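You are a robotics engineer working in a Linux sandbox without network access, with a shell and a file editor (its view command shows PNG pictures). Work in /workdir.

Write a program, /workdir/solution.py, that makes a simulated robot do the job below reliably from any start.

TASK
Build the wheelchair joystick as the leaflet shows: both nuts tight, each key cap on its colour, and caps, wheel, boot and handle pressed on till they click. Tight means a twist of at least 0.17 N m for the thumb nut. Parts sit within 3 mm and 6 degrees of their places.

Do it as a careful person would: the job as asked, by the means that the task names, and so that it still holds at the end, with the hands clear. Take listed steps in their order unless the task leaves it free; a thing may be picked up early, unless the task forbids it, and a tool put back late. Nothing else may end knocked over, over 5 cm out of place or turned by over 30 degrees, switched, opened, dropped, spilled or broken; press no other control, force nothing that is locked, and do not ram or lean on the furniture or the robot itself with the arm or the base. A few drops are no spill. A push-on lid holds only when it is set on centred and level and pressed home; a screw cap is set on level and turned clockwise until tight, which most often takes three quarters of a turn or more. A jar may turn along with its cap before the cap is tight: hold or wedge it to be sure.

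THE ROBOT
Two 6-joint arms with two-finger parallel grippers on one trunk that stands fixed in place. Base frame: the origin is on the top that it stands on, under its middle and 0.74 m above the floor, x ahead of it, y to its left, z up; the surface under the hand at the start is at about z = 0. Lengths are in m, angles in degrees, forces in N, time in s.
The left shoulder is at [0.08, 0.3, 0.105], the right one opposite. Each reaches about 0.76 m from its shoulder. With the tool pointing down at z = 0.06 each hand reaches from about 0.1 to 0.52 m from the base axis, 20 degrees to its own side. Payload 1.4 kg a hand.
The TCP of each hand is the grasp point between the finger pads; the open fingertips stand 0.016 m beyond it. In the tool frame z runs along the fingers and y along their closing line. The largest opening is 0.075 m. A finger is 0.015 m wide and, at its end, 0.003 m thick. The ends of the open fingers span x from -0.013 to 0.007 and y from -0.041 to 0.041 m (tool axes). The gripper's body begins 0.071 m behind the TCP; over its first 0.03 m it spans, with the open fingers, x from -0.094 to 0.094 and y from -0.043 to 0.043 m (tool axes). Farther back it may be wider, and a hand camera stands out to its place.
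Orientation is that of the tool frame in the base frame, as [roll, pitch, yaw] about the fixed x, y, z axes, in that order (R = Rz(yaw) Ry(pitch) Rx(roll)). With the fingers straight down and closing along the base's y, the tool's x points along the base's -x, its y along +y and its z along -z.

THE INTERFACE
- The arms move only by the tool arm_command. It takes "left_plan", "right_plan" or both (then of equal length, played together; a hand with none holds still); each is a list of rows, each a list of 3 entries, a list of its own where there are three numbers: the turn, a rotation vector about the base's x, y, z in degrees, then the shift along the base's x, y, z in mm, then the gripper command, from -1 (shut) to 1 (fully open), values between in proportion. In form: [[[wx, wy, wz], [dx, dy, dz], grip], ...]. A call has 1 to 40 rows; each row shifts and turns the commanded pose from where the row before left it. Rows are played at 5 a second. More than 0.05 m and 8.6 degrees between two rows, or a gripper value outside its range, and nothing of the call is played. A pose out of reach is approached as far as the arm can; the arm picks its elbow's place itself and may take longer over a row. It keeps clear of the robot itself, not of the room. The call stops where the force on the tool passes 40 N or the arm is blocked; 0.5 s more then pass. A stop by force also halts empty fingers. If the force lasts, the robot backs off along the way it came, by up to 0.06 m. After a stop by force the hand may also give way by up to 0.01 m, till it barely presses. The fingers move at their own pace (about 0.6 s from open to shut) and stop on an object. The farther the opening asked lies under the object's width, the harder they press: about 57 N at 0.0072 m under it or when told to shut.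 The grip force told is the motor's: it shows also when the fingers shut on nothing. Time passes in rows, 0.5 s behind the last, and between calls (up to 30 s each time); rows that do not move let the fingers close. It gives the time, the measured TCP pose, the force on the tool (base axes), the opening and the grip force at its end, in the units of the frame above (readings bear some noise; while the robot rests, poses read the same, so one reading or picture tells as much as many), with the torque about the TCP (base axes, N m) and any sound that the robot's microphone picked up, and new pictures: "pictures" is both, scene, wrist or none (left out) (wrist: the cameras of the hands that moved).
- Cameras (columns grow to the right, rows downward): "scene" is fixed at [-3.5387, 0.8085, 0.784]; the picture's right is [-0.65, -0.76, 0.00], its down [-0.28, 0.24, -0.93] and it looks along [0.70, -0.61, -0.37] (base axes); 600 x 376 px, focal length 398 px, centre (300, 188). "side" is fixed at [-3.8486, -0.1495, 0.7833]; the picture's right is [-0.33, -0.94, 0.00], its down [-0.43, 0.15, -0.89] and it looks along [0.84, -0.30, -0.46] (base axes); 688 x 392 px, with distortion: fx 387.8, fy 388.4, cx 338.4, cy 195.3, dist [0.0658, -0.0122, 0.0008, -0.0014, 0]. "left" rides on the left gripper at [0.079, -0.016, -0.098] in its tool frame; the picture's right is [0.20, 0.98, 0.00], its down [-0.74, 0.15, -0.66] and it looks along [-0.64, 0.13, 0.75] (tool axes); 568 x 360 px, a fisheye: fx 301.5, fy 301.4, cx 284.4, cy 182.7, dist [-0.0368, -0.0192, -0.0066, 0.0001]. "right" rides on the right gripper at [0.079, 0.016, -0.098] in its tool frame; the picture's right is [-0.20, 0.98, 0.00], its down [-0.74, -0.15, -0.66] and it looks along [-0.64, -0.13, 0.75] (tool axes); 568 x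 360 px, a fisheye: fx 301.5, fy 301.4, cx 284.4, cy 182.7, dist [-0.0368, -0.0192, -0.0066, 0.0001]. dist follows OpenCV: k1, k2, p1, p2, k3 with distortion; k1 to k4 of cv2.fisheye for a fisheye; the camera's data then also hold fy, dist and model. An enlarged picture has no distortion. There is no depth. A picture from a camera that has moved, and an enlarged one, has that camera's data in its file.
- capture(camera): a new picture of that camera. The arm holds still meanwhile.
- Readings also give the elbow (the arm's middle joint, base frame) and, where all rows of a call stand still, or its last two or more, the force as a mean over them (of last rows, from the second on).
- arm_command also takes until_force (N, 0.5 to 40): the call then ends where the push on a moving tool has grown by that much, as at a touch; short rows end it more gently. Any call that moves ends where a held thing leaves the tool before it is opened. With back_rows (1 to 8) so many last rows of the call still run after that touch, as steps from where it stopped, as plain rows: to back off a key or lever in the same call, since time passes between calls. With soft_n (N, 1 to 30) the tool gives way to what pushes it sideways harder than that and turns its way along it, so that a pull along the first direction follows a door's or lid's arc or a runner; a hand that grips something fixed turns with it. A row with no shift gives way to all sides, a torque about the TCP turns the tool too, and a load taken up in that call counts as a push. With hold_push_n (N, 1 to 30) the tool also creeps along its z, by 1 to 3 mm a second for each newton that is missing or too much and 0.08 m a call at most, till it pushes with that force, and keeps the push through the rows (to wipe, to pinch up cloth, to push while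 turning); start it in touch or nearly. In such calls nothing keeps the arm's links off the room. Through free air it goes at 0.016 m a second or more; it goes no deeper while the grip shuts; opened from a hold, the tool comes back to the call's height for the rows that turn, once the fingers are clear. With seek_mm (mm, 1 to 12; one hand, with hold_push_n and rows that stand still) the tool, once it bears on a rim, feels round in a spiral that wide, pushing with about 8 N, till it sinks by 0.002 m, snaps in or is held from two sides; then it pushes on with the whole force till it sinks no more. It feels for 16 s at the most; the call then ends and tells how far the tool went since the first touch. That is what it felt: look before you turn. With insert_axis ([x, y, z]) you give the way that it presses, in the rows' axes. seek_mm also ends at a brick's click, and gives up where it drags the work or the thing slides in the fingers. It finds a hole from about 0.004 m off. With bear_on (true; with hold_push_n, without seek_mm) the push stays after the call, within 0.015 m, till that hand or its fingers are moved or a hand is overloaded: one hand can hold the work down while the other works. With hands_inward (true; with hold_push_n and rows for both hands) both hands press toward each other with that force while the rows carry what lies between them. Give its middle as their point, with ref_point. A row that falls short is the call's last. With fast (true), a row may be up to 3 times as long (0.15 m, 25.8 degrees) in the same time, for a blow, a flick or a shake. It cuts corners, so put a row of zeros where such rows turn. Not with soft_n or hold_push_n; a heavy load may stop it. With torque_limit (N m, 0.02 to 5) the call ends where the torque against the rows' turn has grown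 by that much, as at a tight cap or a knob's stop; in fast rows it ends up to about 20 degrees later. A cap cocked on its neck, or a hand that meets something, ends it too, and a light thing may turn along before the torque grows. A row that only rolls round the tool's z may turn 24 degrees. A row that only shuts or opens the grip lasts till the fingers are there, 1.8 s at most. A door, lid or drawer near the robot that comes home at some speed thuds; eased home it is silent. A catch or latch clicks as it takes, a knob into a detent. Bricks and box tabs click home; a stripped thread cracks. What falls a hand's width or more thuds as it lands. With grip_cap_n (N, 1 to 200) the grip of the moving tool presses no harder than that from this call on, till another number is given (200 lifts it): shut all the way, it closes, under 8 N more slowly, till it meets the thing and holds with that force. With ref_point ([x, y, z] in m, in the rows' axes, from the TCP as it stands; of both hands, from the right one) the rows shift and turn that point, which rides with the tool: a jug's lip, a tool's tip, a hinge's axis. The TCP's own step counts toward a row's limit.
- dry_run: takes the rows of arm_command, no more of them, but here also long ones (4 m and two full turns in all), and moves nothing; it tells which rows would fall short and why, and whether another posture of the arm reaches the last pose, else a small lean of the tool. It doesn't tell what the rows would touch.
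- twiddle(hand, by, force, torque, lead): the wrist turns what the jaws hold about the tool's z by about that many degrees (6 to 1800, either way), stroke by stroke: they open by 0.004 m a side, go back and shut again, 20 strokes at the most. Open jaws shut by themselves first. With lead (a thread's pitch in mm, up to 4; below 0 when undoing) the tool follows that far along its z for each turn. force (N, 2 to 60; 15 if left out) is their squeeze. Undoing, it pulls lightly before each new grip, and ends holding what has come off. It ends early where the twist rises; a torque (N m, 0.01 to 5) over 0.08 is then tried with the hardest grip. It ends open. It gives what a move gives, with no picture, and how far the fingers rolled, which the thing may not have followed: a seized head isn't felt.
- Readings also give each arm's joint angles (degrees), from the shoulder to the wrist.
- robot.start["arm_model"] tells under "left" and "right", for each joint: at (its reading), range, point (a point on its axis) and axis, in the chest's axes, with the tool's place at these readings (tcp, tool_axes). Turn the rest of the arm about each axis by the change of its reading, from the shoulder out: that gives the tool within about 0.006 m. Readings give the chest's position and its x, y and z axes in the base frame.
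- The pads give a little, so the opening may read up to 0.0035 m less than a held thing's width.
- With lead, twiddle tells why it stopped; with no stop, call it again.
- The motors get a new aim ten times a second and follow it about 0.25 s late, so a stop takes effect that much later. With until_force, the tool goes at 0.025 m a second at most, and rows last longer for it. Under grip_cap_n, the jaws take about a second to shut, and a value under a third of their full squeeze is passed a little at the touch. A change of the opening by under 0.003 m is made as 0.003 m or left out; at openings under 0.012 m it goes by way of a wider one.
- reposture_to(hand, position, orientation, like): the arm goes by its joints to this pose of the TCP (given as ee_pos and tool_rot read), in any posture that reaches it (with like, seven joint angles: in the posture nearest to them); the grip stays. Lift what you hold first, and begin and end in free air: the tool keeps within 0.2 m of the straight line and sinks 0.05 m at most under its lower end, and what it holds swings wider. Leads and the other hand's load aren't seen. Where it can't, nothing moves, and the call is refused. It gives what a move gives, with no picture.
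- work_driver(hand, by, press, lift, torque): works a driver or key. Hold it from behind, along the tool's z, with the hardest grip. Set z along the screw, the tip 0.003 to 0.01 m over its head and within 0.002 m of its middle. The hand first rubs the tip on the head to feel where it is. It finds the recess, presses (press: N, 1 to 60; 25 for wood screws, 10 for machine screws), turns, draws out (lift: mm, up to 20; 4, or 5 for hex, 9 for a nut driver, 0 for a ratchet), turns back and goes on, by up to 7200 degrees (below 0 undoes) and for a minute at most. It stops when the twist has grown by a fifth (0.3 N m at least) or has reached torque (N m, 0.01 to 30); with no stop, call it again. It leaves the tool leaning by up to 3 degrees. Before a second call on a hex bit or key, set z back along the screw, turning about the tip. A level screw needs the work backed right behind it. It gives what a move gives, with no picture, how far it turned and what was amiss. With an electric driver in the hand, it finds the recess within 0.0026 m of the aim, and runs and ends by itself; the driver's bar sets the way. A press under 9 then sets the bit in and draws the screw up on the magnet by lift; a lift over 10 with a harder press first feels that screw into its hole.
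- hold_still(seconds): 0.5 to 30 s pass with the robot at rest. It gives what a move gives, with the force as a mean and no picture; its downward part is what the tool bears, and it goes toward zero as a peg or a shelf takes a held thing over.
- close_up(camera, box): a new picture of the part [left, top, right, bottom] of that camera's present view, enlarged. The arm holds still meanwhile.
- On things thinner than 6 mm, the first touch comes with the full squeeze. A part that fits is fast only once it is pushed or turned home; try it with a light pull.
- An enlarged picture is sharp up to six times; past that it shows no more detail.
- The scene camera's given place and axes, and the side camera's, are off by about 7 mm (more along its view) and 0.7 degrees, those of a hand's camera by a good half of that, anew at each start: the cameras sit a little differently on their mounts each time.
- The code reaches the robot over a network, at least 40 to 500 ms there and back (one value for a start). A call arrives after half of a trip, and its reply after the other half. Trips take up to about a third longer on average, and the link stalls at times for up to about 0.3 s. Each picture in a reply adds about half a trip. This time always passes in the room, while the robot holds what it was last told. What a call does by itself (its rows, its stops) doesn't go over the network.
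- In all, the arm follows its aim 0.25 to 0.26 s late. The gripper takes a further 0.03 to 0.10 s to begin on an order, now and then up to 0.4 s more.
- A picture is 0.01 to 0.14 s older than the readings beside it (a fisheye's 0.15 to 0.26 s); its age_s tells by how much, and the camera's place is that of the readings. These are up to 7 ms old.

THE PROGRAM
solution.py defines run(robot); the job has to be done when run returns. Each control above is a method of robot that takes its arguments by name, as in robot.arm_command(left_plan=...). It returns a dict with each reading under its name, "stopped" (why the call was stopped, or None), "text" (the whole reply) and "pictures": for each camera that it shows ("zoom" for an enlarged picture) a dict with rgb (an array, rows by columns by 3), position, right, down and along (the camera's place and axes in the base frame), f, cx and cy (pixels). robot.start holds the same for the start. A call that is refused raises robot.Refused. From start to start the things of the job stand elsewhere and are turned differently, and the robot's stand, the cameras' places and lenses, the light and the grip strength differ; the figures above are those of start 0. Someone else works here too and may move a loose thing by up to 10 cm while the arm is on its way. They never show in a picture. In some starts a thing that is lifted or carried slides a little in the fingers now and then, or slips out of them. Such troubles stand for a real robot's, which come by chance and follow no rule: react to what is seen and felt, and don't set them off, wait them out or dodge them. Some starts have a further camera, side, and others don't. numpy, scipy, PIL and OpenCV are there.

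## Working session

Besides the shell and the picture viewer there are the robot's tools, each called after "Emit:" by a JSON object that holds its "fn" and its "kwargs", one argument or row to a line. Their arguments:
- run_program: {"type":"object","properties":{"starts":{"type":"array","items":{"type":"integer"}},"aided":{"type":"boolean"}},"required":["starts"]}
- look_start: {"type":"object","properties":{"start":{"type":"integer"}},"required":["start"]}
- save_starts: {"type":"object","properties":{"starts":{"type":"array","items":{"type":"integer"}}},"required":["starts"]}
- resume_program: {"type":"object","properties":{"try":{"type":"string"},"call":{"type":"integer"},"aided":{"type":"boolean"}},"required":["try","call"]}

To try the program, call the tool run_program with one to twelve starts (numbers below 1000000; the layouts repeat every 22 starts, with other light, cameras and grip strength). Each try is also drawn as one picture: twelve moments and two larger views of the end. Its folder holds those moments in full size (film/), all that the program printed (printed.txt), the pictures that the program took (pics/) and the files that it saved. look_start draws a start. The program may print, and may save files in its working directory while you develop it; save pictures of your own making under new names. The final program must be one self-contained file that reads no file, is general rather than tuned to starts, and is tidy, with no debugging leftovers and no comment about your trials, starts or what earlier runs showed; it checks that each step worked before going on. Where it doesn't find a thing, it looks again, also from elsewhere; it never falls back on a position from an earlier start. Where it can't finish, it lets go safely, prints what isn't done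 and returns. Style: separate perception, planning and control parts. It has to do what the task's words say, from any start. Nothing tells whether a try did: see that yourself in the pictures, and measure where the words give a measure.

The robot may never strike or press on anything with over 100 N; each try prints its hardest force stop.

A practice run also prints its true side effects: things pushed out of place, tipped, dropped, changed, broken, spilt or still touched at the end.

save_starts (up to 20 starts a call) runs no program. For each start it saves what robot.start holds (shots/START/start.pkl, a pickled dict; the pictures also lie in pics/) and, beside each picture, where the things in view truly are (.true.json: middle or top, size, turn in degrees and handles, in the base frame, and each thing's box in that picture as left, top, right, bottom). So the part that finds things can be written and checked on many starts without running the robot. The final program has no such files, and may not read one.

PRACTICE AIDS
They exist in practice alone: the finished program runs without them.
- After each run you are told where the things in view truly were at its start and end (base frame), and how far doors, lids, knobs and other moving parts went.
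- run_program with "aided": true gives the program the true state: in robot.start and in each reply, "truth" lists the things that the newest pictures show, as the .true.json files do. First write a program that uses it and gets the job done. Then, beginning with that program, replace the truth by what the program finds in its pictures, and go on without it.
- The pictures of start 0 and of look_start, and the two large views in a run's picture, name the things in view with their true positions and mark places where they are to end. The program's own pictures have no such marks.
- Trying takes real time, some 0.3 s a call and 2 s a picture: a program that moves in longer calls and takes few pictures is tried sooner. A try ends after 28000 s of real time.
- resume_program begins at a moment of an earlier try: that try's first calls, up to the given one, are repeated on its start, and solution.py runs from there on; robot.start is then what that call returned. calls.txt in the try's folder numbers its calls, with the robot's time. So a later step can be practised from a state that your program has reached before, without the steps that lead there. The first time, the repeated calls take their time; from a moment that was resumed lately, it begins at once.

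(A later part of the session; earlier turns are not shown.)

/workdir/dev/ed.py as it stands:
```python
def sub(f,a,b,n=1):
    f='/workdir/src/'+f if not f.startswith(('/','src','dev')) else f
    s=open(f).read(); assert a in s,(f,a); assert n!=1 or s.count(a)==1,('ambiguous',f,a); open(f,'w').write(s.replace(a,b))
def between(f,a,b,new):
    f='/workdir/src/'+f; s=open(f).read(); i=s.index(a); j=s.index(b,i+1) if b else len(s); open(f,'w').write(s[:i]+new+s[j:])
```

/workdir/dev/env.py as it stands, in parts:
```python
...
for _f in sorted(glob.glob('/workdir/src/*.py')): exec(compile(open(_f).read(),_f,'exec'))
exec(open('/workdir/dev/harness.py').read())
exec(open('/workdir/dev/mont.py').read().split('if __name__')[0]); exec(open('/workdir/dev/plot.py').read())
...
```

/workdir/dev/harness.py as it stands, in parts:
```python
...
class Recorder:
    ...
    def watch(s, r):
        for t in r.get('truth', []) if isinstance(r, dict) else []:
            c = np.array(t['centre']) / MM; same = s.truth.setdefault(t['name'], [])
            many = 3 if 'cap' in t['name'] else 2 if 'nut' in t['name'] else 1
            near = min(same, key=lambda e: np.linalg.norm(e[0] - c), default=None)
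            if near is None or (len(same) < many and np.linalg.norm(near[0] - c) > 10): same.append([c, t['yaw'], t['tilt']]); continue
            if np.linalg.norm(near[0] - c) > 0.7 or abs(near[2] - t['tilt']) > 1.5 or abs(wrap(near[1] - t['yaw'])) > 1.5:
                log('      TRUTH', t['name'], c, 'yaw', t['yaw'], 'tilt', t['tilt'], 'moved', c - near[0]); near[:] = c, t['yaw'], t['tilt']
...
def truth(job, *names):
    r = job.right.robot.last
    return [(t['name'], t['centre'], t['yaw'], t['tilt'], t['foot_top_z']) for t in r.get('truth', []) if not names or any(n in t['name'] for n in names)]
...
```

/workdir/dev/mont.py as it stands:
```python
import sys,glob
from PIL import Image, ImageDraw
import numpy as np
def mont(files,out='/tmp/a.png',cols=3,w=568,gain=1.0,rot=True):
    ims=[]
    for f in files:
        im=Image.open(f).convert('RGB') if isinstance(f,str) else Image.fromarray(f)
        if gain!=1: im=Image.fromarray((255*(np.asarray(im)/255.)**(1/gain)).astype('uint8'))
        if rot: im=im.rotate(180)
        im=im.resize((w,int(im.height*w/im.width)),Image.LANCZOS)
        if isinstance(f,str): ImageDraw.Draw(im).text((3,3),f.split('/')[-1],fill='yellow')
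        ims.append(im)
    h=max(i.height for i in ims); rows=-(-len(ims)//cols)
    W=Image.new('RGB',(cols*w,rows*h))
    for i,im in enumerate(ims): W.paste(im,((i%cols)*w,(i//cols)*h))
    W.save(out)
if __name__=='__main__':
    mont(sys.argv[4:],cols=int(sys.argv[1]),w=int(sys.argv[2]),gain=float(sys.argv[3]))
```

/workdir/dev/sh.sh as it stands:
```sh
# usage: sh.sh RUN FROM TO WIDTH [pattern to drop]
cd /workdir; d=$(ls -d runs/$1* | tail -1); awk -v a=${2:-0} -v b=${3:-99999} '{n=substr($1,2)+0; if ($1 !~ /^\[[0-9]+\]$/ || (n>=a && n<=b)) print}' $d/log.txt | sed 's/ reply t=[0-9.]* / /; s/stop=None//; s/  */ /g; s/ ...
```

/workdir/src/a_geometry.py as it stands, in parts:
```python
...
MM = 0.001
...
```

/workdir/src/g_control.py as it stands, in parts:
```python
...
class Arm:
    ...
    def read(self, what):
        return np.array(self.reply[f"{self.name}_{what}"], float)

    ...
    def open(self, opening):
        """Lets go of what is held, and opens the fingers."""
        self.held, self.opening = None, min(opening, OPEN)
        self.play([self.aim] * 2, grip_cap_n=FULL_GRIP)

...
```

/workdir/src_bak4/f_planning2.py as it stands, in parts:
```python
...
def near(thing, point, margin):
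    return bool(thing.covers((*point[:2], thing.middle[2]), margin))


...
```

```bash
cd /workdir && sh dev/sh.sh 029_start4 85 330 190 "candidate|right z=|left z=" | head -150
```

```text
[85] TRUTH joystick case [321. -452. 33.] yaw -42.000 tilt 0 moved [1. -1. -18.]
[85] TRUTH target ball [233. 592. 35.] yaw -90.000 tilt 0 moved [76. -44. 0.]
[85] TRUTH target ball [157. 636. 35.] yaw -90.000 tilt 0 moved [-76. 44. 0.]
[86] TRUTH joystick case [320. -453. 28.] yaw -42.000 tilt 0 moved [-1. -1. -5.]
[86] TRUTH target ball [233. 592. 35.] yaw -90.000 tilt 0 moved [76. -44. 0.]
[86] TRUTH target ball [157. 636. 35.] yaw -90.000 tilt 0 moved [-76. 44. 0.]
[86] miss [-0.33 0.6 -1.51] 0.701
[87] TRUTH joystick case [320. -452. 28.] yaw -42.000 tilt 0 moved [0. 1. 0.]
[87] TRUTH target ball [233. 592. 35.] yaw -90.000 tilt 0 moved [76. -44. 0.]
[87] TRUTH target ball [157. 636. 35.] yaw -90.000 tilt 0 moved [-76. 44. 0.]
[87] miss [-0.29 0.65 -1.55] 0.730
[88] TRUTH joystick case [319. -452. 28.] yaw -42.000 tilt 0 moved [-1. 0. 0.]
[88] TRUTH target ball [233. 592. 35.] yaw -90.000 tilt 0 moved [76. -44. 0.]
[88] TRUTH target ball [157. 636. 35.] yaw -90.000 tilt 0 moved [-76. 44. 0.]
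[88] miss [-0.18 0.65 -1.88] 0.696
[89] TRUTH target ball [233. 592. 35.] yaw -90.000 tilt 0 moved [76. -44. 0.]
[89] TRUTH target ball [157. 636. 35.] yaw -90.000 tilt 0 moved [-76. 44. 0.]
[89] miss [-0.28 0.28 -1.49] 0.462
[90] TRUTH target ball [233. 592. 35.] yaw -90.000 tilt 0 moved [76. -44. 0.]
[90] TRUTH target ball [157. 636. 35.] yaw -90.000 tilt 0 moved [-76. 44. 0.]
[90] miss [-0.07 -0.32 -1.5 ] 0.473
[91] TRUTH target ball [233. 592. 35.] yaw -90.000 tilt 0 moved [76. -44. 0.]
[91] TRUTH target ball [157. 636. 35.] yaw -90.000 tilt 0 moved [-76. 44. 0.]
[91] miss [-0.22 -0.29 -0.66] 0.392
[92] TRUTH target ball [233. 592. 35.] yaw -90.000 tilt 0 moved [76. -44. 0.]
[92] TRUTH target ball [157. 636. 35.] yaw -90.000 tilt 0 moved [-76. 44. 0.]
[93] TRUTH target ball [233. 592. 35.] yaw -90.000 tilt 0 moved [76. -44. 0.]
[93] TRUTH target ball [157. 636. 35.] yaw -90.000 tilt 0 moved [-76. 44. 0.]
[94] TRUTH target ball [233. 592. 35.] yaw -90.000 tilt 0 moved [76. -44. 0.]
[94] TRUTH target ball [157. 636. 35.] yaw -90.000 tilt 0 moved [-76. 44. 0.]
[94] look case [-0.07 0.09 0.22 -1.63 0.38 0.97] 0.993 0.908 489.936 z 0.967
[94] STEP circuit board
[95] TRUTH target ball [233. 592. 35.] yaw -90.000 tilt 0 moved [76. -44. 0.]
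[95] TRUTH target ball [157. 636. 35.] yaw -90.000 tilt 0 moved [-76. 44. 0.]
[95] TAKE circuit board [269.41 -23.84 0.04] right 0 0 40.000
[96] TRUTH target ball [233. 592. 35.] yaw -90.000 tilt 0 moved [76. -44. 0.]
[96] TRUTH target ball [157. 636. 35.] yaw -90.000 tilt 0 moved [-76. 44. 0.]
[97] TRUTH target ball [233. 592. 35.] yaw -90.000 tilt 0 moved [76. -44. 0.]
[97] TRUTH target ball [157. 636. 35.] yaw -90.000 tilt 0 moved [-76. 44. 0.]
[98] TRUTH target ball [233. 592. 35.] yaw -90.000 tilt 0 moved [76. -44. 0.]
[98] TRUTH target ball [157. 636. 35.] yaw -90.000 tilt 0 moved [-76. 44. 0.]
[98] look circuit board [-0.25 0.46 0.25 -1.24 0.32 -0.76] 0.886 0.872 266.514 z -0.714
[99] TRUTH target ball [233. 592. 35.] yaw -90.000 tilt 0 moved [76. -44. 0.]
[99] TRUTH target ball [157. 636. 35.] yaw -90.000 tilt 0 moved [-76. 44. 0.]
[100] TRUTH target ball [233. 592. 35.] yaw -90.000 tilt 0 moved [76. -44. 0.]
[100] TRUTH target ball [157. 636. 35.] yaw -90.000 tilt 0 moved [-76. 44. 0.]
[101] TRUTH target ball [233. 592. 35.] yaw -90.000 tilt 0 moved [76. -44. 0.]
[101] TRUTH target ball [157. 636. 35.] yaw -90.000 tilt 0 moved [-76. 44. 0.]
[101] miss [0.73 0.3 1.29] 0.786
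[102] TRUTH circuit board [277. -20. 10.] yaw 93.000 tilt 0 moved [-2. 0. 0.]
[102] TRUTH target ball [233. 592. 35.] yaw -90.000 tilt 0 moved [76. -44. 0.]
[102] TRUTH target ball [157. 636. 35.] yaw -90.000 tilt 0 moved [-76. 44. 0.]
[103] TRUTH target ball [233. 592. 35.] yaw -90.000 tilt 0 moved [76. -44. 0.]
[103] TRUTH target ball [157. 636. 35.] yaw -90.000 tilt 0 moved [-76. 44. 0.]
[103] in hand circuit board firm [-0.06 -0.01 -0.9 1.25 0.6 -0. ] 0.866 slid [-0.07 0.03 -0.89 1.28 0.6 -0.06] 0.874
[104] TRUTH circuit board [277. -21. 32.] yaw 93.000 tilt 0 moved [0. -1. 22.]
[104] TRUTH target ball [233. 592. 35.] yaw -90.000 tilt 0 moved [76. -44. 0.]
[104] TRUTH target ball [157. 636. 35.] yaw -90.000 tilt 0 moved [-76. 44. 0.]
[105] TRUTH target ball [233. 592. 35.] yaw -90.000 tilt 0 moved [76. -44. 0.]
[105] TRUTH target ball [157. 636. 35.] yaw -90.000 tilt 0 moved [-76. 44. 0.]
[106] TRUTH circuit board [297. -431. 77.] yaw -42.000 tilt 0 moved [20. -410. 45.]
[106] TRUTH target ball [233. 592. 35.] yaw -90.000 tilt 0 moved [76. -44. 0.]
[106] TRUTH target ball [157. 636. 35.] yaw -90.000 tilt 0 moved [-76. 44. 0.]
[107] TRUTH circuit board [296. -430. 73.] yaw -42.000 tilt 0 moved [-1. 1. -4.]
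[107] TRUTH target ball [233. 592. 35.] yaw -90.000 tilt 0 moved [76. -44. 0.]
[107] TRUTH target ball [157. 636. 35.] yaw -90.000 tilt 0 moved [-76. 44. 0.]
[108] TRUTH target ball [233. 592. 35.] yaw -90.000 tilt 0 moved [76. -44. 0.]
[108] TRUTH target ball [157. 636. 35.] yaw -90.000 tilt 0 moved [-76. 44. 0.]
[108] in hand circuit board firm [-0.07 -0.11 0.45 0.08 0.04 -0.08] 0.920 slid [-0.08 -0.04 0.45 0.14 0.04 -0.19] 0.917
[109] TRUTH target ball [233. 592. 35.] yaw -90.000 tilt 0 moved [76. -44. 0.]
[109] TRUTH target ball [157. 636. 35.] yaw -90.000 tilt 0 moved [-76. 44. 0.]
[109] look case [0.16 -0.05 -0.24 -0.7 -0.79 -0.78] 0.980 0.967 214.252 z 0.190
[110] TRUTH circuit board [296. -432. 69.] yaw -42.000 tilt 0 moved [0. -2. -4.]
[110] TRUTH target ball [233. 592. 35.] yaw -90.000 tilt 0 moved [76. -44. 0.]
[110] TRUTH target ball [157. 636. 35.] yaw -90.000 tilt 0 moved [-76. 44. 0.]
[110] miss [-0.88 0.24 -0.02] 1.058
[111] TRUTH circuit board [295. -433. 29.] yaw -42.000 tilt 1 moved [-1. -1. -40.]
[111] TRUTH target ball [233. 592. 35.] yaw -90.000 tilt 0 moved [76. -44. 0.]
[111] TRUTH target ball [157. 636. 35.] yaw -90.000 tilt 0 moved [-76. 44. 0.]
[111] miss [0.29 0.84 -0.47] 0.919
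[112] TRUTH target ball [233. 592. 35.] yaw -90.000 tilt 0 moved [76. -44. 0.]
[112] TRUTH target ball [157. 636. 35.] yaw -90.000 tilt 0 moved [-76. 44. 0.]
[112] in hand circuit board firm [-0.02 0.05 0.08 -0.06 -0.14 -0. ] 0.873 slid [-0.02 0.07 0.08 -0.05 -0.14 -0.01] 0.881
[112] look case [-0.07 0.02 0.1 0.18 -0.02 0.26] 0.949 0.733 186.113 z 0.449
[113] TRUTH circuit board [294. -433. 26.] yaw -42.000 tilt 1 moved [-1. 0. -3.]
[113] TRUTH target ball [233. 592. 35.] yaw -90.000 tilt 0 moved [76. -44. 0.]
[113] TRUTH target ball [157. 636. 35.] yaw -90.000 tilt 0 moved [-76. 44. 0.]
[113] miss [1.29 0.69 0.95] 1.624
[114] TRUTH circuit board [294. -432. 26.] yaw -42.000 tilt 1 moved [0. 1. 0.]
[114] TRUTH target ball [233. 592. 35.] yaw -90.000 tilt 0 moved [76. -44. 0.]
[114] TRUTH target ball [157. 636. 35.] yaw -90.000 tilt 0 moved [-76. 44. 0.]
[114] miss [0.77 0.05 1.06] 0.850
[115] TRUTH circuit board [294. -432. 27.] yaw -42.000 tilt 1 moved [0. 0. 1.]
[115] TRUTH target ball [233. 592. 35.] yaw -90.000 tilt 0 moved [76. -44. 0.]
[115] TRUTH target ball [157. 636. 35.] yaw -90.000 tilt 0 moved [-76. 44. 0.]
[115] miss [0.47 -0.03 0.56] 0.613
[116] TRUTH target ball [233. 592. 35.] yaw -90.000 tilt 0 moved [76. -44. 0.]
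[116] TRUTH target ball [157. 636. 35.] yaw -90.000 tilt 0 moved [-76. 44. 0.]
[116] miss [0.41 -0.73 0.23] 0.873
[117] TRUTH circuit board [296. -432. 27.] yaw -42.000 tilt 1 moved [2. 0. 0.]
[117] TRUTH target ball [233. 592. 35.] yaw -90.000 tilt 0 moved [76. -44. 0.]
[117] TRUTH target ball [157. 636. 35.] yaw -90.000 tilt 0 moved [-76. 44. 0.]
[117] miss [-1.05 -0.07 -0.29] 1.096
[118] TRUTH target ball [233. 592. 35.] yaw -90.000 tilt 0 moved [76. -44. 0.]
[118] TRUTH target ball [157. 636. 35.] yaw -90.000 tilt 0 moved [-76. 44. 0.]
[118] miss [-1.25 -0.16 -0.29] 1.301
[119] TRUTH circuit board [296. -432. 23.] yaw -42.000 tilt 1 moved [0. 0. -4.]
[119] TRUTH target ball [233. 592. 35.] yaw -90.000 tilt 0 moved [76. -44. 0.]
[119] TRUTH target ball [157. 636. 35.] yaw -90.000 tilt 0 moved [-76. 44. 0.]
[119] sunk to 6.147 of 4.750
[120] TRUTH circuit board [296. -432. 18.] yaw -42.000 tilt 1 moved [0. 0. -5.]
[120] TRUTH target ball [233. 592. 35.] yaw -90.000 tilt 0 moved [76. -44. 0.]
[120] TRUTH target ball [157. 636. 35.] yaw -90.000 tilt 0 moved [-76. 44. 0.]
[120] sunk to 0.848 of -0.500
[121] TRUTH target ball [233. 592. 35.] yaw -90.000 tilt 0 moved [76. -44. 0.]
[121] TRUTH target ball [157. 636. 35.] yaw -90.000 tilt 0 moved [-76. 44. 0.]
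[122] TRUTH target ball [233. 592. 35.] yaw -90.000 tilt 0 moved [76. -44. 0.]
[122] TRUTH target ball [157. 636. 35.] yaw -90.000 tilt 0 moved [-76. 44. 0.]
[122] felt 0.705
[123] TRUTH target ball [233. 592. 35.] yaw -90.000 tilt 0 moved [76. -44. 0.]
[123] TRUTH target ball [157. 636. 35.] yaw -90.000 tilt 0 moved [-76. 44. 0.]
[124] TRUTH target ball [233. 592. 35.] yaw -90.000 tilt 0 moved [76. -44. 0.]
[124] TRUTH target ball [157. 636. 35.] yaw -90.000 tilt 0 moved [-76. 44. 0.]
[125] TRUTH target ball [233. 592. 35.] yaw -90.000 tilt 0 moved [76. -44. 0.]
[125] TRUTH target ball [157. 636. 35.] yaw -90.000 tilt 0 moved [-76. 44. 0.]
[125] look case [0.08 -0.01 0.07 -0.13 0.55 0.32] 0.873 0.817 256.829 z 0.772
[125] seated circuit board [-0.03 -0.03 -0.28 -0.39 -0.49 0.68] 0.759 0.714
[125] REL [('circuit board', [-30.5, -0.5, 18.0], 0.0, 1)]
[125] STATE state_125.pkl
[125] STEP stick unit
[126] TRUTH target ball [233. 592. 35.] yaw -90.000 tilt 0 moved [76. -44. 0.]
[126] TRUTH target ball [157. 636. 35.] yaw -90.000 tilt 0 moved [-76. 44. 0.]
[126] TAKE stick unit [166.04 -144.26 0.48] right 0 0 32.000
[127] TRUTH target ball [233. 592. 35.] yaw -90.000 tilt 0 moved [76. -44. 0.]
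[127] TRUTH target ball [157. 636. 35.] yaw -90.000 tilt 0 moved [-76. 44. 0.]
[128] TRUTH target ball [233. 592. 35.] yaw -90.000 tilt 0 moved [76. -44. 0.]
[128] TRUTH target ball [157. 636. 35.] yaw -90.000 tilt 0 moved [-76. 44. 0.]
[129] TRUTH target ball [233. 592. 35.] yaw -90.000 tilt 0 moved [76. -44. 0.]
[129] TRUTH target ball [157. 636. 35.] yaw -90.000 tilt 0 moved [-76. 44. 0.]
[129] look stick unit [0.03 -0.14 0.51 -0.55 0.38 -0.45] 0.842 0.796 206.970 z 0.032
[130] TRUTH target ball [233. 592. 35.] yaw -90.000 tilt 0 moved [76. -44. 0.]
[130] TRUTH target ball [157. 636. 35.] yaw -90.000 tilt 0 moved [-76. 44. 0.]
[131] TRUTH target ball [233. 592. 35.] yaw -90.000 tilt 0 moved [76. -44. 0.]
[131] TRUTH target ball [157. 636. 35.] yaw -90.000 tilt 0 moved [-76. 44. 0.]
[132] TRUTH target ball [233. 592. 35.] yaw -90.000 tilt 0 moved [76. -44. 0.]
[132] TRUTH target ball [157. 636. 35.] yaw -90.000 tilt 0 moved [-76. 44. 0.]
[132] miss [0.33 0.1 0.63] 0.344
[133] TRUTH stick unit [177. -141. 43.] yaw -56.000 tilt 0 moved [-1. 1. 0.]
[133] TRUTH target ball [233. 592. 35.] yaw -90.000 tilt 0 moved [76. -44. 0.]
[133] TRUTH target ball [157. 636. 35.] yaw -90.000 tilt 0 moved [-76. 44. 0.]
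```

```bash
cd /workdir && python3 - <<'E'
exec(open('dev/ed.py').read())
sub('dev/harness.py',"            c = np.array(t['centre']) / MM;","            if 'ball' in t['name']: continue\n            c = np.array(t['centre']) / MM;")
E
sed -i 's/grep -v "dry every"/grep -v -E "dry every|target ball"/' dev/sh.sh
sh dev/sh.sh 029_start4 133 700 170 "candidate|right z=|left z=|TRUTH|miss|STATE|in hand" | head -150
```

```text
[139] look case [-0.01 0.06 -0.17 -0.9 -0.07 -0.33] 1.000 1.000 234.040 z 0.442
[143] look case [0.02 0.02 0.24 1.13 0.59 0.13] 0.987 0.826 206.933 z 0.572
[150] sunk to 7.751 of 5.250
[152] felt 4.911
[153] sunk to 2.046 of -0.500
[155] felt 0.892
[158] look case [-0.1 -0.04 -0.18 -0.78 -0.21 0.14] 0.928 0.899 250.417 z 0.715
[158] seated stick unit [-0.24 0.03 0.32 0.18 -0.57 1.65] 0.795 0.555
[158] REL [('stick unit', [30.5, 0.5, 47.0], -90.0, 0), ('circuit board', [-30.5, -0.5, 18.0], 0.0, 1)]
[158] STEP cover
[159] TAKE cover [392.05 9.11 0.02] right 0 0 75.000
[162] look cover [-0.03 0.05 -0.04 -0.46 -0.08 0.14] 1.000 1.000 888.602 z 0.167
[175] look case [-0. -0.04 0.03 0.39 -0.21 -0.17] 0.950 0.858 176.434 z 0.548
[182] sunk to 21.233 of 17.875
[184] felt 17.637
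[185] sunk to 15.131 of 11.750
[187] felt 10.894
[188] sunk to 8.643 of 5.625
[190] felt 6.837
[191] sunk to 1.064 of -0.500
[193] felt 1.064
[196] seated cover [0.03 0.13 0.12 -0.78 0.23 0.95] 0.996 0.993
[196] REL [('stick unit', [30.5, 0.5, 47.0], -90.0, 0), ('circuit board', [-30.5, -0.5, 18.0], 0.0, 1), ('joystick cover', [-0.7, -0.7, 44.0], 0.0, 0)]
[196] STEP thumb nut
[197] TAKE thumb nut [225.48 -622.29 -0.04] right 300 0 43.500
[200] look thumb nut [-0.02 -0.01 0.39 -0.35 1.05 0.45] 0.946 0.922 89.227 z 0.408
[210] look cover [-0.06 0.04 0.3 -0.34 0.74 0.77] 0.962 0.926 353.553 z 35.319
[211] spigot [0.82 0.41 0. ] 1.000 1.000 29.464
[215] look cover [0.03 0.01 -0.06 0.07 -0.17 -0.2 ] 0.968 0.945 271.223 z 35.123
[217] sunk to 5.812 of 5.000
[219] felt 4.911
[222] stroke -0.137 -100.111 height 5.500 None
[225] look cover [0.04 0.1 0.2 -0.83 -0.21 0.37] 0.993 0.992 579.489 z 35.497
[225] seated thumb nut [-0.01 -0.15 -0. 0.95 0.37 5.23] 0.981 0.961
[231] stroke 100.194 -99.434 height 5.226 None
[234] look cover [-0.03 -0.02 0.09 -0.71 0.37 -0. ] 0.993 0.991 576.456 z 35.495
[234] seated thumb nut [0.01 -0.12 -0. 0.86 0.37 4.67] 0.981 0.960
[240] stroke 99.999 -99.496 height 4.668 None
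[243] look cover [0.01 0.02 0.03 -0.56 0.08 -0.24] 0.994 0.987 582.317 z 35.257
[243] seated thumb nut [0.01 -0.14 -0. 0.85 0.38 4.12] 0.942 0.883
[248] stroke 100.170 -99.765 height 4.121 None
[251] look cover [-0.01 0. 0.39 -0.41 0.04 0.05] 0.997 0.992 583.311 z 35.303
[251] seated thumb nut [0.02 -0.15 -0. 0.82 0.47 3.57] 0.923 0.873
[256] stroke 100.283 -99.746 height 3.571 None
[259] look cover [0.01 -0.05 0.03 -0.23 -0.08 -0.16] 0.997 0.992 586.287 z 35.147
[259] seated thumb nut [0. -0.1 -0. 0.71 0.54 3.02] 0.908 0.891
[264] stroke 100.441 -99.466 height 3.017 None
[267] look cover [-0.03 0.05 0.03 -0.01 0.03 0.23] 0.997 0.992 585.299 z 35.378
[267] seated thumb nut [0.04 -0.15 -0. 0.81 0.59 2.46] 0.903 0.841
[272] stroke 100.019 -99.394 height 2.462 None
[275] look cover [-0.02 -0. 0.03 -0.2 0.05 0.13] 0.990 0.986 570.730 z 35.510
[275] seated thumb nut [0.07 -0.15 -0. 0.76 0.64 1.91] 0.887 0.843
[280] stroke 100.284 -99.201 height 1.915 None
[283] look cover [0.08 -0.04 0.01 -0.41 0.43 -0.18] 0.993 0.992 576.067 z 35.331
[283] seated thumb nut [-0.01 -0.11 -0. 0.9 0.6 1.37] 0.904 0.820
[288] stroke 100.171 -99.215 height 1.373 None
[291] look cover [-0.01 -0.02 -0.06 -0.25 0.18 0.06] 0.993 0.990 576.721 z 35.387
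[291] seated thumb nut [0. -0.08 -0. 0.79 0.73 0.82] 0.870 0.811
[296] stroke 100.130 -99.454 height 0.821 None
[299] look cover [-0.04 0.04 0.06 -1.11 0.73 -0.07] 0.994 0.985 555.386 z 35.315
[299] seated thumb nut [0.04 -0.12 -0. 0.87 0.65 0.27] 0.831 0.733
[304] stroke 100.275 -99.224 height 0.270 None
[307] look cover [0.01 -0.04 -0.1 -0.17 -0.01 -0.09] 0.996 0.994 570.861 z 35.226
[307] seated thumb nut [0.02 -0.08 -0. 0.57 0.63 -0. ] 0.925 0.854
[312] stroke 99.972 16.540 height -0.004 stopped in row 16 (right hand): the torque grew by the amount asked; the commanded pose is now the measured one
[315] look cover [-0.07 -0.1 0.82 -0.6 1.18 -0.08] 0.980 0.937 280.600 z 35.150
[315] seated thumb nut [0.1 0.02 0. 0.59 0.65 0. ] 0.867 0.740
[324] twists [0.06 0.14 0.18 0.24 0.3 ]
[327] look cover [0.05 0.11 -0.5 -0.67 0.18 -0.16] 0.994 0.981 377.145 z 34.992
[327] seated thumb nut [0.06 -0.01 0.09 0.55 0.74 -0. ] 0.867 0.767
[327] REL [('stick unit', [30.5, -0.0, 47.0], -89.0, 0), ('circuit board', [-30.6, -1.4, 18.0], 0.0, 0), ('joystick cover', [-0.1, -1.4, 44.0], 0.0, 0), ('thumb nut', [-7
[327] STEP thumb nut
[328] TAKE thumb nut [395.38 -213.28 0.1 ] right 0 0 43.500
[331] look thumb nut [0.02 -0.01 0.5 -0.43 -0.75 0.1 ] 0.962 0.939 90.118 z 0.192
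[341] look cover [0.07 -0.04 -0.05 -0.24 -0.87 -0.26] 0.985 0.943 137.343 z 34.730
[342] spigot [0.58 0.57 -0. ] 0.976 0.939 28.647
[345] look cover [-0.01 -0.02 0.19 0.4 1.41 -0.02] 0.984 0.858 130.755 z 34.710
[349] sunk to 6.409 of 5.000
[351] felt 6.260
[354] stroke 0.091 -99.854 height 5.497 None
[357] look cover [0.01 0.05 -0.05 -0.35 -1.22 0.58] 0.956 0.925 520.995 z 35.285
[357] seated thumb nut [-0.02 -0.09 -0. 1.01 0.6 5.22] 0.865 0.780
[362] stroke 100.191 -99.724 height 5.225 None
[365] look cover [-0.03 0.04 -0.09 -0.72 0.25 0.22] 0.972 0.956 505.712 z 35.502
[365] seated thumb nut [0. -0.11 0. 1. 0.51 4.67] 0.871 0.759
[372] stroke 100.079 -99.404 height 4.665 None
[375] look cover [-0.02 0.02 0.02 -0.25 0.43 -0.09] 0.987 0.978 525.762 z 35.415
[375] seated thumb nut [0.02 -0.13 0. 0.85 0.44 4.11] 0.923 0.857
[381] stroke 100.361 -99.856 height 4.107 None
[384] look cover [0.04 -0.06 -0.11 -0.73 0.04 -0.25] 0.962 0.938 503.096 z 35.165
[384] seated thumb nut [-0.03 -0.07 -0. 0.88 0.46 3.55] 0.866 0.768
[389] stroke 100.171 -99.474 height 3.550 None
[392] look cover [-0.02 0.01 0.04 -0.09 0.55 0.26] 0.978 0.961 520.626 z 35.428
[392] seated thumb nut [-0. -0.1 -0. 0.89 0.51 3. ] 0.848 0.751
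[397] stroke 100.137 -99.800 height 3.004 None
[400] look cover [-0.02 0.06 -0.05 -0.51 0.62 0.06] 0.980 0.964 519.321 z 35.484
[400] seated thumb nut [0.02 -0.15 -0. 0.9 0.47 2.45] 0.905 0.822
[409] stroke 99.784 -99.646 height 2.451 None
[412] look cover [0.02 -0.03 -0.02 -0.13 -0.25 0.06] 0.956 0.928 509.001 z 35.546
[412] seated thumb nut [-0. -0.12 -0. 0.96 0.59 1.9 ] 0.887 0.790
[418] stroke 99.978 -100.099 height 1.899 None
[421] look cover [0.01 -0.01 -0.21 -0.03 0.05 -0.31] 0.971 0.952 520.031 z 35.236
[421] seated thumb nut [-0.01 -0.11 -0. 0.96 0.53 1.35] 0.886 0.790
[428] stroke 99.989 -100.096 height 1.353 None
[431] look cover [0.01 -0.02 -0.04 -0.06 0.3 -0.02] 0.958 0.937 512.575 z 35.219
[431] seated thumb nut [-0.03 -0.11 -0. 1.08 0.58 0.81] 0.847 0.742
[436] stroke 99.931 -99.964 height 0.809 None
[439] look cover [-0.03 0.03 -0.06 0.06 -0.13 0.1 ] 0.974 0.960 513.427 z 35.323
[439] seated thumb nut [0. -0.12 -0. 0.95 0.63 0.25] 0.888 0.798
[444] stroke 100.092 -100.020 height 0.251 None
[447] look cover [0.05 -0. -0.12 -0.71 0.49 -0.08] 0.977 0.962 508.354 z 35.240
[447] seated thumb nut [-0.03 -0.13 -0. 0.92 0.39 0.01] 0.869 0.759
[453] stroke 100.125 22.455 height 0.006 stopped in row 15 (right hand): the torque grew by the amount asked; the commanded pose is now the measured one
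[456] look cover [-0.05 0. 0.16 -0.01 1.02 -0.48] 1.000 1.000 132.841 z 34.765
[456] seated thumb nut [0.03 -0.11 -0. 0.75 0.36 -0.01] 0.852 0.760
[466] twists [-0.03 0.07 0.15 0.18 0.23 0.24 0.32]
[469] look cover [0.03 -0.05 -0.31 -0.52 0.35 0.12] 1.000 1.000 133.610 z 34.883
[469] seated thumb nut [0.02 0.04 0.07 0.81 0.43 -0.03] 0.727 0.675
[469] REL [('stick unit', [28.3, -0.6, 47.0], -90.0, 0), ('circuit board', [-31.9, 0.1, 18.0], -1.0, 0), ('joystick cover', [-0.8, -0.7, 43.0], 0.0, 0), ('thumb nut', [75
[469] STEP green cap
[470] TAKE green cap [195.58 -483.69 -0. ] right 315 0 36.000
[473] look green cap [-0.03 -0.02 -1.65 -0.27 -0.65 -0.12] 0.951 0.939 51.205 z -0.127
[483] look cover [-0.07 0.05 0.25 0.64 -0.96 0.44] 0.961 0.948 388.734 z 35.325
[486] look cover [0.03 -0.02 -0.17 -0.91 -1.09 0.04] 0.982 0.980 376.465 z 35.366
[489] sunk to 3.136 of 0.500
[491] felt -0.182
[497] look cover [0. -0.02 0.1 0.38 0.65 0.09] 0.982 0.979 486.734 z 35.456
[497] seated green cap [0.01 -0.11 -0.11 -0.42 0.05 -0.02] 0.933 0.891
[497] REL [('stick unit', [28.3, -0.6, 47.0], -90.0, 0), ('circuit board', [-31.9, 0.1, 18.0], -1.0, 0), ('joystick cover', [-0.8, -0.7, 43.0], 0.0, 0), ('thumb nut', [75
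[497] STEP yellow cap
[498] TAKE yellow cap [327.56 -221.45 0.01] right 0 0 36.000
[501] look yellow cap [-0.01 -0.05 -4.6 -0.36 -0.11 -0.18] 0.975 0.953 52.711 z -0.166
[514] look cover [-0.09 0.11 -0.1 -0.4 -0.77 -0.2 ] 0.970 0.968 437.168 z 35.254
[517] look cover [-0.03 -0.06 0.16 0.66 1.03 -0.27] 0.977 0.963 419.188 z 34.985
[519] sunk to 2.980 of 0.500
[521] felt -0.085
[527] look cover [0.09 0.09 -0.12 -0.69 -0.46 0.29] 0.982 0.972 492.084 z 35.275
[527] seated yellow cap [0.05 -0.26 -0.76 -0.36 0.09 -0.02] 1.000 1.000
[527] REL [('stick unit', [28.3, -0.6, 47.0], -90.0, 0), ('circuit board', [-31.9, 0.1, 18.0], -1.0, 0), ('joystick cover', [-0.8, -0.7, 43.0], 0.0, 0), ('thumb nut', [75
[527] STEP red cap
[528] TAKE red cap [425.37 -439.34 -0.06] right 330 0 36.000
[531] look red cap [-0.05 -0.03 3.88 -0.54 0.85 -0.14] 0.927 0.927 50.104 z -0.194
[543] look cover [-0.06 -0.07 -0.06 0.25 -0.29 -0.15] 0.961 0.957 490.193 z 35.122
[547] look cover [-0.02 -0.02 0.05 0.05 0.18 0.12] 0.941 0.937 448.112 z 35.240
[551] sunk to 2.694 of 0.500
[553] felt 1.191
[559] look cover [-0. 0.02 0.09 0.27 1.16 -0.01] 0.904 0.900 458.155 z 35.233
[559] seated red cap [0.14 -0.2 -7.2 -1.66 -2.9 -0.05] 0.940 0.896
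[559] SETBACK the red cap is not quite home
[560] STEP red cap
```

```bash
cd /workdir && sh dev/sh.sh 029_start4 540 575 220 "candidate" | head -70; ls runs/029_start4/ov_55* runs/029_start4/ov_56* runs/029_start4/ov_54*; python3 dev/mont.py 3 568 1 $(ls runs/029_start4/ov_547* runs/029_start4/ov_559* runs/029_start4/ov_56[0-9]_* | head -6)
```

```text
[540] TRUTH thumb nut [252. -395. 50.] yaw -28.000 tilt 0 moved [-115. 101. 0.]
[540] TRUTH thumb nut [367. -496. 50.] yaw -155.000 tilt 0 moved [115. -101. 0.]
[540] TRUTH key cap [300. -438. 50.] yaw 88.000 tilt 0 moved [12. 14. 0.]
[540] TRUTH key cap [288. -452. 50.] yaw -31.000 tilt 0 moved [-12. -14. 0.]
[541] TRUTH thumb nut [252. -395. 50.] yaw -28.000 tilt 0 moved [-115. 101. 0.]
[541] TRUTH thumb nut [367. -496. 50.] yaw -155.000 tilt 0 moved [115. -101. 0.]
[541] TRUTH key cap [311. -425. 71.] yaw -97.000 tilt 0 moved [23. 27. 21.]
[541] TRUTH key cap [300. -438. 50.] yaw 88.000 tilt 0 moved [-11. -13. -21.]
[541] TRUTH key cap [288. -452. 50.] yaw -31.000 tilt 0 moved [-12. -14. 0.]
[541] right z=83.8 lag=[0.17 0.03 0.19 0.84 -0.1 -0.2 ] F=[0.6 0.3 -0.2] Tz=[0. 0.02 -0.01] w=12 gf=56.0 {'head pan, tilt': [-25.8, 52.3]}
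[542] TRUTH thumb nut [252. -395. 50.] yaw -28.000 tilt 0 moved [-115. 101. 0.]
[542] TRUTH thumb nut [367. -496. 50.] yaw -155.000 tilt 0 moved [115. -101. 0.]
[542] TRUTH key cap [311. -425. 71.] yaw -97.000 tilt 0 moved [23. 27. 21.]
[542] TRUTH key cap [300. -438. 50.] yaw 88.000 tilt 0 moved [-11. -13. -21.]
[542] TRUTH key cap [288. -452. 50.] yaw -31.000 tilt 0 moved [-12. -14. 0.]
[542] in hand red cap firm [0. 0.01 0. -0.07 -0.02 -0.08] 1.000 slid [0. 6.66 -0. 0.77 0.2 -0.55] 0.986
[543] TRUTH thumb nut [252. -395. 50.] yaw -28.000 tilt 0 moved [-115. 101. 0.]
[543] TRUTH thumb nut [367. -496. 50.] yaw -155.000 tilt 0 moved [115. -101. 0.]
[543] TRUTH key cap [311. -425. 71.] yaw -97.000 tilt 0 moved [23. 27. 21.]
[543] TRUTH key cap [300. -438. 50.] yaw 88.000 tilt 0 moved [-11. -13. -21.]
[543] TRUTH key cap [288. -452. 50.] yaw -31.000 tilt 0 moved [-12. -14. 0.]
[543] look cover [-0.06 -0.07 -0.06 0.25 -0.29 -0.15] 0.961 0.957 490.193 z 35.122
[544] TRUTH thumb nut [252. -395. 50.] yaw -28.000 tilt 0 moved [-115. 101. 0.]
[544] TRUTH thumb nut [367. -496. 50.] yaw -155.000 tilt 0 moved [115. -101. 0.]
[544] TRUTH key cap [310. -424. 68.] yaw -98.000 tilt 0 moved [22. 28. 18.]
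[544] TRUTH key cap [300. -438. 50.] yaw 88.000 tilt 0 moved [-10. -14. -18.]
[544] TRUTH key cap [288. -452. 50.] yaw -31.000 tilt 0 moved [-12. -14. 0.]
[544] right z=81.3 lag=[0.3 0.2 0.62 0.17 0.54 -1.54] F=[0.8 0. 1.1] Tz=[0.03 -0.01 0. ] w=12 gf=56.0 {'head pan, tilt': [-25.8, 52.3]}
[544] miss [0.76 -0.7 1.32] 1.092
[545] TRUTH thumb nut [252. -395. 50.] yaw -28.000 tilt 0 moved [-115. 101. 0.]
[545] TRUTH thumb nut [367. -496. 50.] yaw -155.000 tilt 0 moved [115. -101. 0.]
[545] TRUTH key cap [312. -425. 62.] yaw -98.000 tilt 1 moved [24. 27. 12.]
[545] TRUTH key cap [300. -438. 50.] yaw 88.000 tilt 0 moved [-12. -13. -12.]
[545] TRUTH key cap [288. -452. 50.] yaw -31.000 tilt 0 moved [-12. -14. 0.]
[545] right z=74.8 lag=[0.27 -0.28 0.72 1.18 0.37 -1.19] F=[0.4 0.2 0. ] Tz=[0.01 0.02 0. ] w=12 gf=55.7 {'head pan, tilt': [-25.8, 52.3]}
[545] miss [-1.08 0.15 -0.23] 1.111
[546] TRUTH thumb nut [252. -395. 50.] yaw -28.000 tilt 0 moved [-115. 101. 0.]
[546] TRUTH thumb nut [367. -496. 50.] yaw -155.000 tilt 0 moved [115. -101. 0.]
[546] TRUTH key cap [310. -425. 61.] yaw -98.000 tilt 0 moved [22. 27. 11.]
[546] TRUTH key cap [300. -438. 50.] yaw 88.000 tilt 0 moved [-10. -13. -11.]
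[546] TRUTH key cap [288. -452. 50.] yaw -31.000 tilt 0 moved [-12. -14. 0.]
[546] right z=73.6 lag=[0.02 0.05 0.32 0.72 0.03 -2.24] F=[0.4 0.5 0.5] Tz=[0. -0.05 0.01] w=12 gf=55.9 {'head pan, tilt': [-25.8, 52.3]}
[546] miss [0.57 0.44 0.99] 0.773
[547] TRUTH thumb nut [252. -395. 50.] yaw -28.000 tilt 0 moved [-115. 101. 0.]
[547] TRUTH thumb nut [367. -496. 50.] yaw -155.000 tilt 0 moved [115. -101. 0.]
[547] TRUTH key cap [310. -425. 61.] yaw -98.000 tilt 0 moved [22. 27. 11.]
[547] TRUTH key cap [300. -438. 50.] yaw 88.000 tilt 0 moved [-10. -13. -11.]
[547] TRUTH key cap [288. -452. 50.] yaw -31.000 tilt 0 moved [-12. -14. 0.]
[547] in hand red cap firm [-0. -0.01 -0. 0.33 -0.01 0.04] 0.554 slid [0. 8.57 -0. 1.29 0.03 -0.17] 0.750
[547] look cover [-0.02 -0.02 0.05 0.05 0.18 0.12] 0.941 0.937 448.112 z 35.240
[548] TRUTH thumb nut [252. -395. 50.] yaw -28.000 tilt 0 moved [-115. 101. 0.]
[548] TRUTH thumb nut [367. -496. 50.] yaw -155.000 tilt 0 moved [115. -101. 0.]
[548] TRUTH key cap [310. -425. 60.] yaw -99.000 tilt 0 moved [22. 27. 10.]
[548] TRUTH key cap [300. -438. 50.] yaw 88.000 tilt 0 moved [-10. -13. -10.]
[548] TRUTH key cap [288. -452. 50.] yaw -31.000 tilt 0 moved [-12. -14. 0.]
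[548] right z=72.7 lag=[0.11 0.08 0.4 -0.06 -0.08 -2.88] F=[0.2 -0.5 0. ] Tz=[0.01 0.01 0.02] w=12 gf=56.1 {'head pan, tilt': [-25.8, 52.3]}
[548] miss [0.83 0.02 0.64] 0.847
[549] TRUTH thumb nut [252. -395. 50.] yaw -28.000 tilt 0 moved [-115. 101. 0.]
[549] TRUTH thumb nut [367. -496. 50.] yaw -155.000 tilt 0 moved [115. -101. 0.]
[549] TRUTH key cap [310. -425. 60.] yaw -99.000 tilt 0 moved [22. 27. 10.]
[549] TRUTH key cap [300. -438. 50.] yaw 88.000 tilt 0 moved [-10. -13. -10.]
[549] TRUTH key cap [288. -452. 50.] yaw -31.000 tilt 0 moved [-12. -14. 0.]
[549] right z=72.5 lag=[0.1 0.07 0.47 -0.96 0.37 -3.7 ] F=[0. 0.1 0. ] Tz=[0.04 0.02 0. ] w=12 gf=55.5 {'head pan, tilt': [-25.8, 52.3]}
[549] miss [0.93 -0.46 0.84] 1.047
[550] TRUTH thumb nut [252. -395. 50.] yaw -28.000 tilt 0 moved [-115. 101. 0.]
[550] TRUTH thumb nut [367. -496. 50.] yaw -155.000 tilt 0 moved [115. -101. 0.]
[550] TRUTH key cap [311. -425. 61.] yaw -99.000 tilt 1 moved [23. 27. 11.]
[550] TRUTH key cap [300. -438. 50.] yaw 88.000 tilt 0 moved [-11. -13. -11.]
[550] TRUTH key cap [288. -452. 50.] yaw -31.000 tilt 0 moved [-12. -14. 0.]
[550] right z=74.0 lag=[0.1 -0.08 0.43 -0.56 0.2 -2.93] F=[-1.2 0.6 0.1] Tz=[-0.04 -0.03 -0.02] w=12 gf=55.8 {'head pan, tilt': [-25.8, 52.3]}
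runs/029_start4/ov_542_110.jpg
runs/029_start4/ov_543_111.jpg
runs/029_start4/ov_547_112.jpg
runs/029_start4/ov_547_113.jpg
runs/029_start4/ov_559_114.jpg
runs/029_start4/ov_559_115.jpg
runs/029_start4/ov_563_116.jpg
runs/029_start4/ov_563_117.jpg
```

View /tmp/a.png

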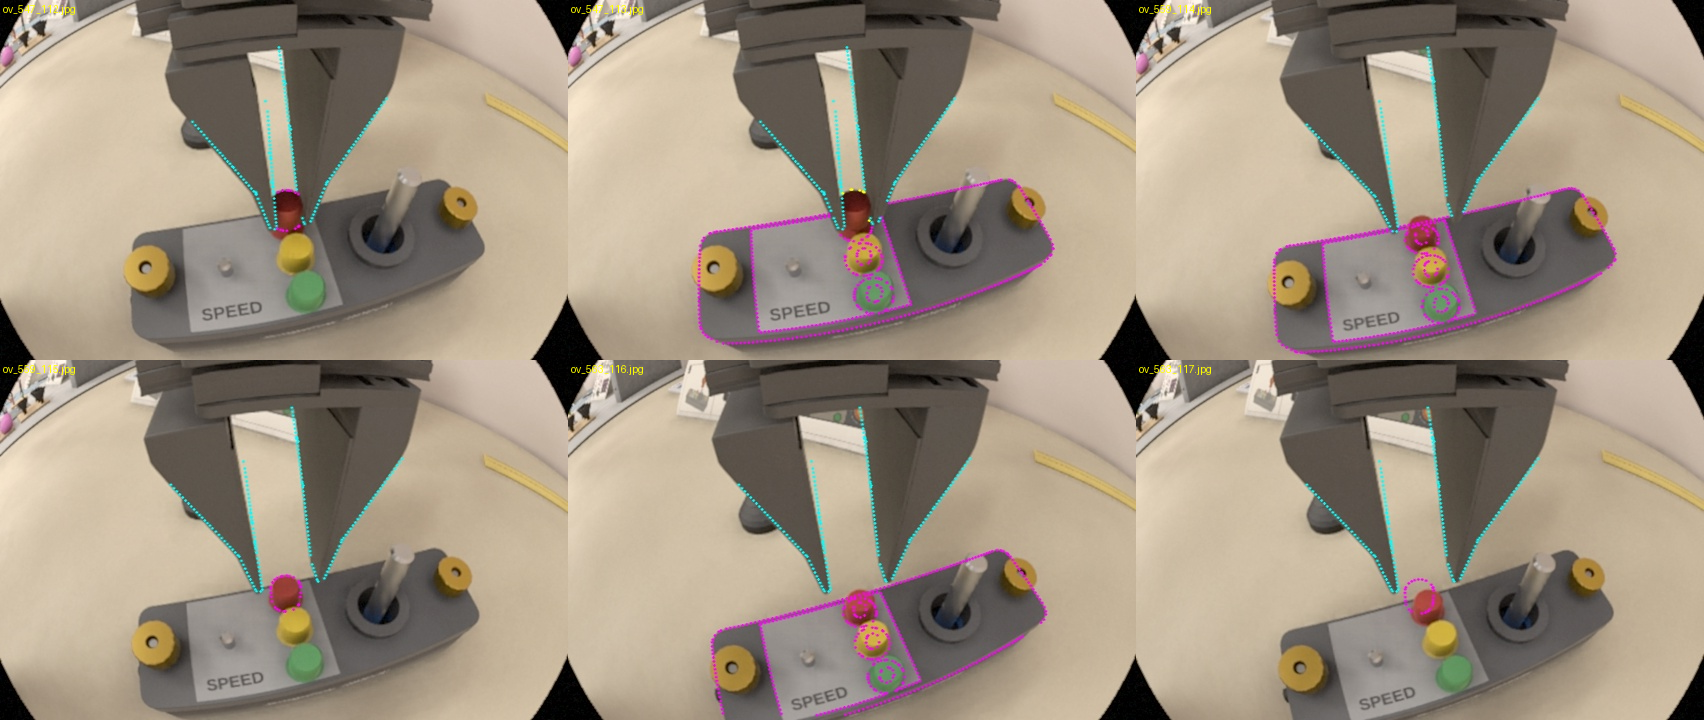

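```bash
cd /workdir && python3 - <<'E'
exec(open('dev/ed.py').read())
sub('dev/harness.py',"""            near = min(same, key=lambda e: np.linalg.norm(e[0] - c), default=None)
            if near is None or (len(same) < many and np.linalg.norm(near[0] - c) > 10): same.append([c, t['yaw'], t['tilt']]); continue
""","""            near = min((e for e in same if id(e) not in used), key=lambda e: np.linalg.norm(e[0] - c), default=None)
            if near is None or (len(same) < many and np.linalg.norm(near[0] - c) > 10): same.append([c, t['yaw'], t['tilt']]); used.add(id(same[-1])); continue
            used.add(id(near))
""")
sub('dev/harness.py',"""        for t in r.get('truth', []) if isinstance(r, dict) else []:
""","""        used = set()
        gap = lambda t: min([np.linalg.norm(e[0] - np.array(t['centre']) / MM) for e in s.truth.get(t['name'], [])], default=0)
        for t in sorted(r.get('truth', []), key=gap) if isinstance(r, dict) else []:
""")
E
sh dev/sh.sh 029_start4 550 566 200 "candidate|TRUTH"; python3 - <<'E'
from PIL import Image
ims=[Image.open(f'/workdir/runs/029_start4/{n}.jpg').rotate(180).crop((230,170,350,320)).resize((480,600),Image.LANCZOS) for n in ('ov_559_114','ov_559_115','ov_563_117')]
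W=Image.new('RGB',(1440,600))
for i,m in enumerate(ims): W.paste(m,(480*i,0))
W.save('/tmp/a.png')
E
```

```text
[550] right z=74.0 lag=[0.1 -0.08 0.43 -0.56 0.2 -2.93] F=[-1.2 0.6 0.1] Tz=[-0.04 -0.03 -0.02] w=12 gf=55.8 {'head pan, tilt': [-25.8, 52.3]}
[550] miss [-0.39 0.14 -0.73] 0.418
[551] right z=67.0 lag=[-0.04 -0.24 0.42 0.49 0.48 -0.68] F=[-0.6 -0.1 0.8] Tz=[0. 0.01 -0.01] w=12 gf=55.3 {'head pan, tilt': [-25.8, 52.3]}
[551] sunk to 2.694 of 0.500
[552] right z=64.0 lag=[-1.15 -0.73 0.35 2.67 -3.45 3.68] F=[0.3 -0.3 4.1] Tz=[0.05 0.04 -0.03] w=12 gf=55.0 {'head pan, tilt': [-25.8, 52.3]}
[553] right z=65.5 lag=[0.15 0.12 0.24 -0.21 0.48 -2.28] F=[0.9 -1.2 0.2] Tz=[0. -0.04 0. ] w=12 gf=55.8 {'head pan, tilt': [-25.8, 52.3]}
[553] felt 1.191
[554] right z=65.5 lag=[0.15 0.12 0.24 -0.21 0.48 -2.28] F=[1.1 -0.4 -0.9] Tz=[0.01 0. 0.02] w=12 gf=56.2 {'head pan, tilt': [-25.8, 52.3]}
[555] right z=61.8 lag=[-3.97 -2.93 0.4 9.31 -13.54 18.08] F=[1.1 -0.5 12.5] Tz=[-0.01 0.02 0. ] w=12 gf=55.5 {'head pan, tilt': [-25.8, 52.3], 'heard': 'snap'}
[556] right z=63.5 lag=[0.13 0.15 0.21 -0.5 -1.6 -2. ] F=[-0.7 0.5 -0.9] Tz=[-0.05 0. -0.07] w=12 gf=55.7 {'head pan, tilt': [-25.8, 52.3]}
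[557] right z=63.3 lag=[0.13 0.15 0.31 -0.3 -1.1 -2.2 ] F=[-0.3 0.6 0.2] Tz=[-0.01 0.02 0. ] w=24 gf=0.0 {'head pan, tilt': [-25.8, 52.3]}
[558] right z=82.4 lag=[0.32 0.51 0.22 0.54 0.09 -5.4 ] F=[0.4 0.7 -0.8] Tz=[-0.01 0.02 0. ] w=24 gf=0.1 {'head pan, tilt': [-25.8, 52.3]}
[559] look cover [-0. 0.02 0.09 0.27 1.16 -0.01] 0.904 0.900 458.155 z 35.233
[559] seated red cap [0.14 -0.2 -7.2 -1.66 -2.9 -0.05] 0.940 0.896
[559] SETBACK the red cap is not quite home
[560] right z=143.7 lag=[0.32 0.51 0.22 -0.57 0.32 -4.1 ] F=[0.3 0.7 0. ] Tz=[0.05 -0.03 0.02] w=24 gf=0.1 {'head pan, tilt': [-25.8, 52.3]}
[560] STEP red cap
[562] right z=86.6 lag=[0.35 -0.32 0.18 1.16 0.48 -1.07] F=[-0.4 -0.9 0.9] Tz=[0.02 0.01 0. ] w=24 gf=0.0 {'head pan, tilt': [-25.8, 52.3]}
[563] look cover [-0.05 0.05 -0.02 -0.1 -0.43 -0.05] 0.720 0.630 433.771 z 35.187
[563] seated red cap [0.15 -0.23 -12.03 -0. 0. -0. ] 0.000 0.000
[563] SETBACK the red cap is not in its seat
[564] right z=144.6 lag=[0.43 0.03 0.3 -0.44 0.68 -3.17] F=[0.9 0.7 -0.7] Tz=[0.01 0. 0. ] w=24 gf=0.0 {'head pan, tilt': [-25.8, 52.3]}
[566] right z=131.8 lag=[-0.24 -0.06 0.6 -0.6 -0.27 -3.19] F=[0.7 -0.4 0.7] Tz=[0.02 -0.01 0.05] w=75 gf=0.0 {'head pan, tilt': [-25.8, 52.3]}
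 File "solution.py", line 2262, in run
 job.persist(left[0]); job.done.append(left.pop(0).kind.name); rel(job)
 ~~~~~~~~~~~^^^^^^^^^
 File "solution.py", line 1952, in persist
 raise Setback(f"the {step.kind.name} could not be fitted")
<run_path>.Setback: the red cap could not be fitted
```

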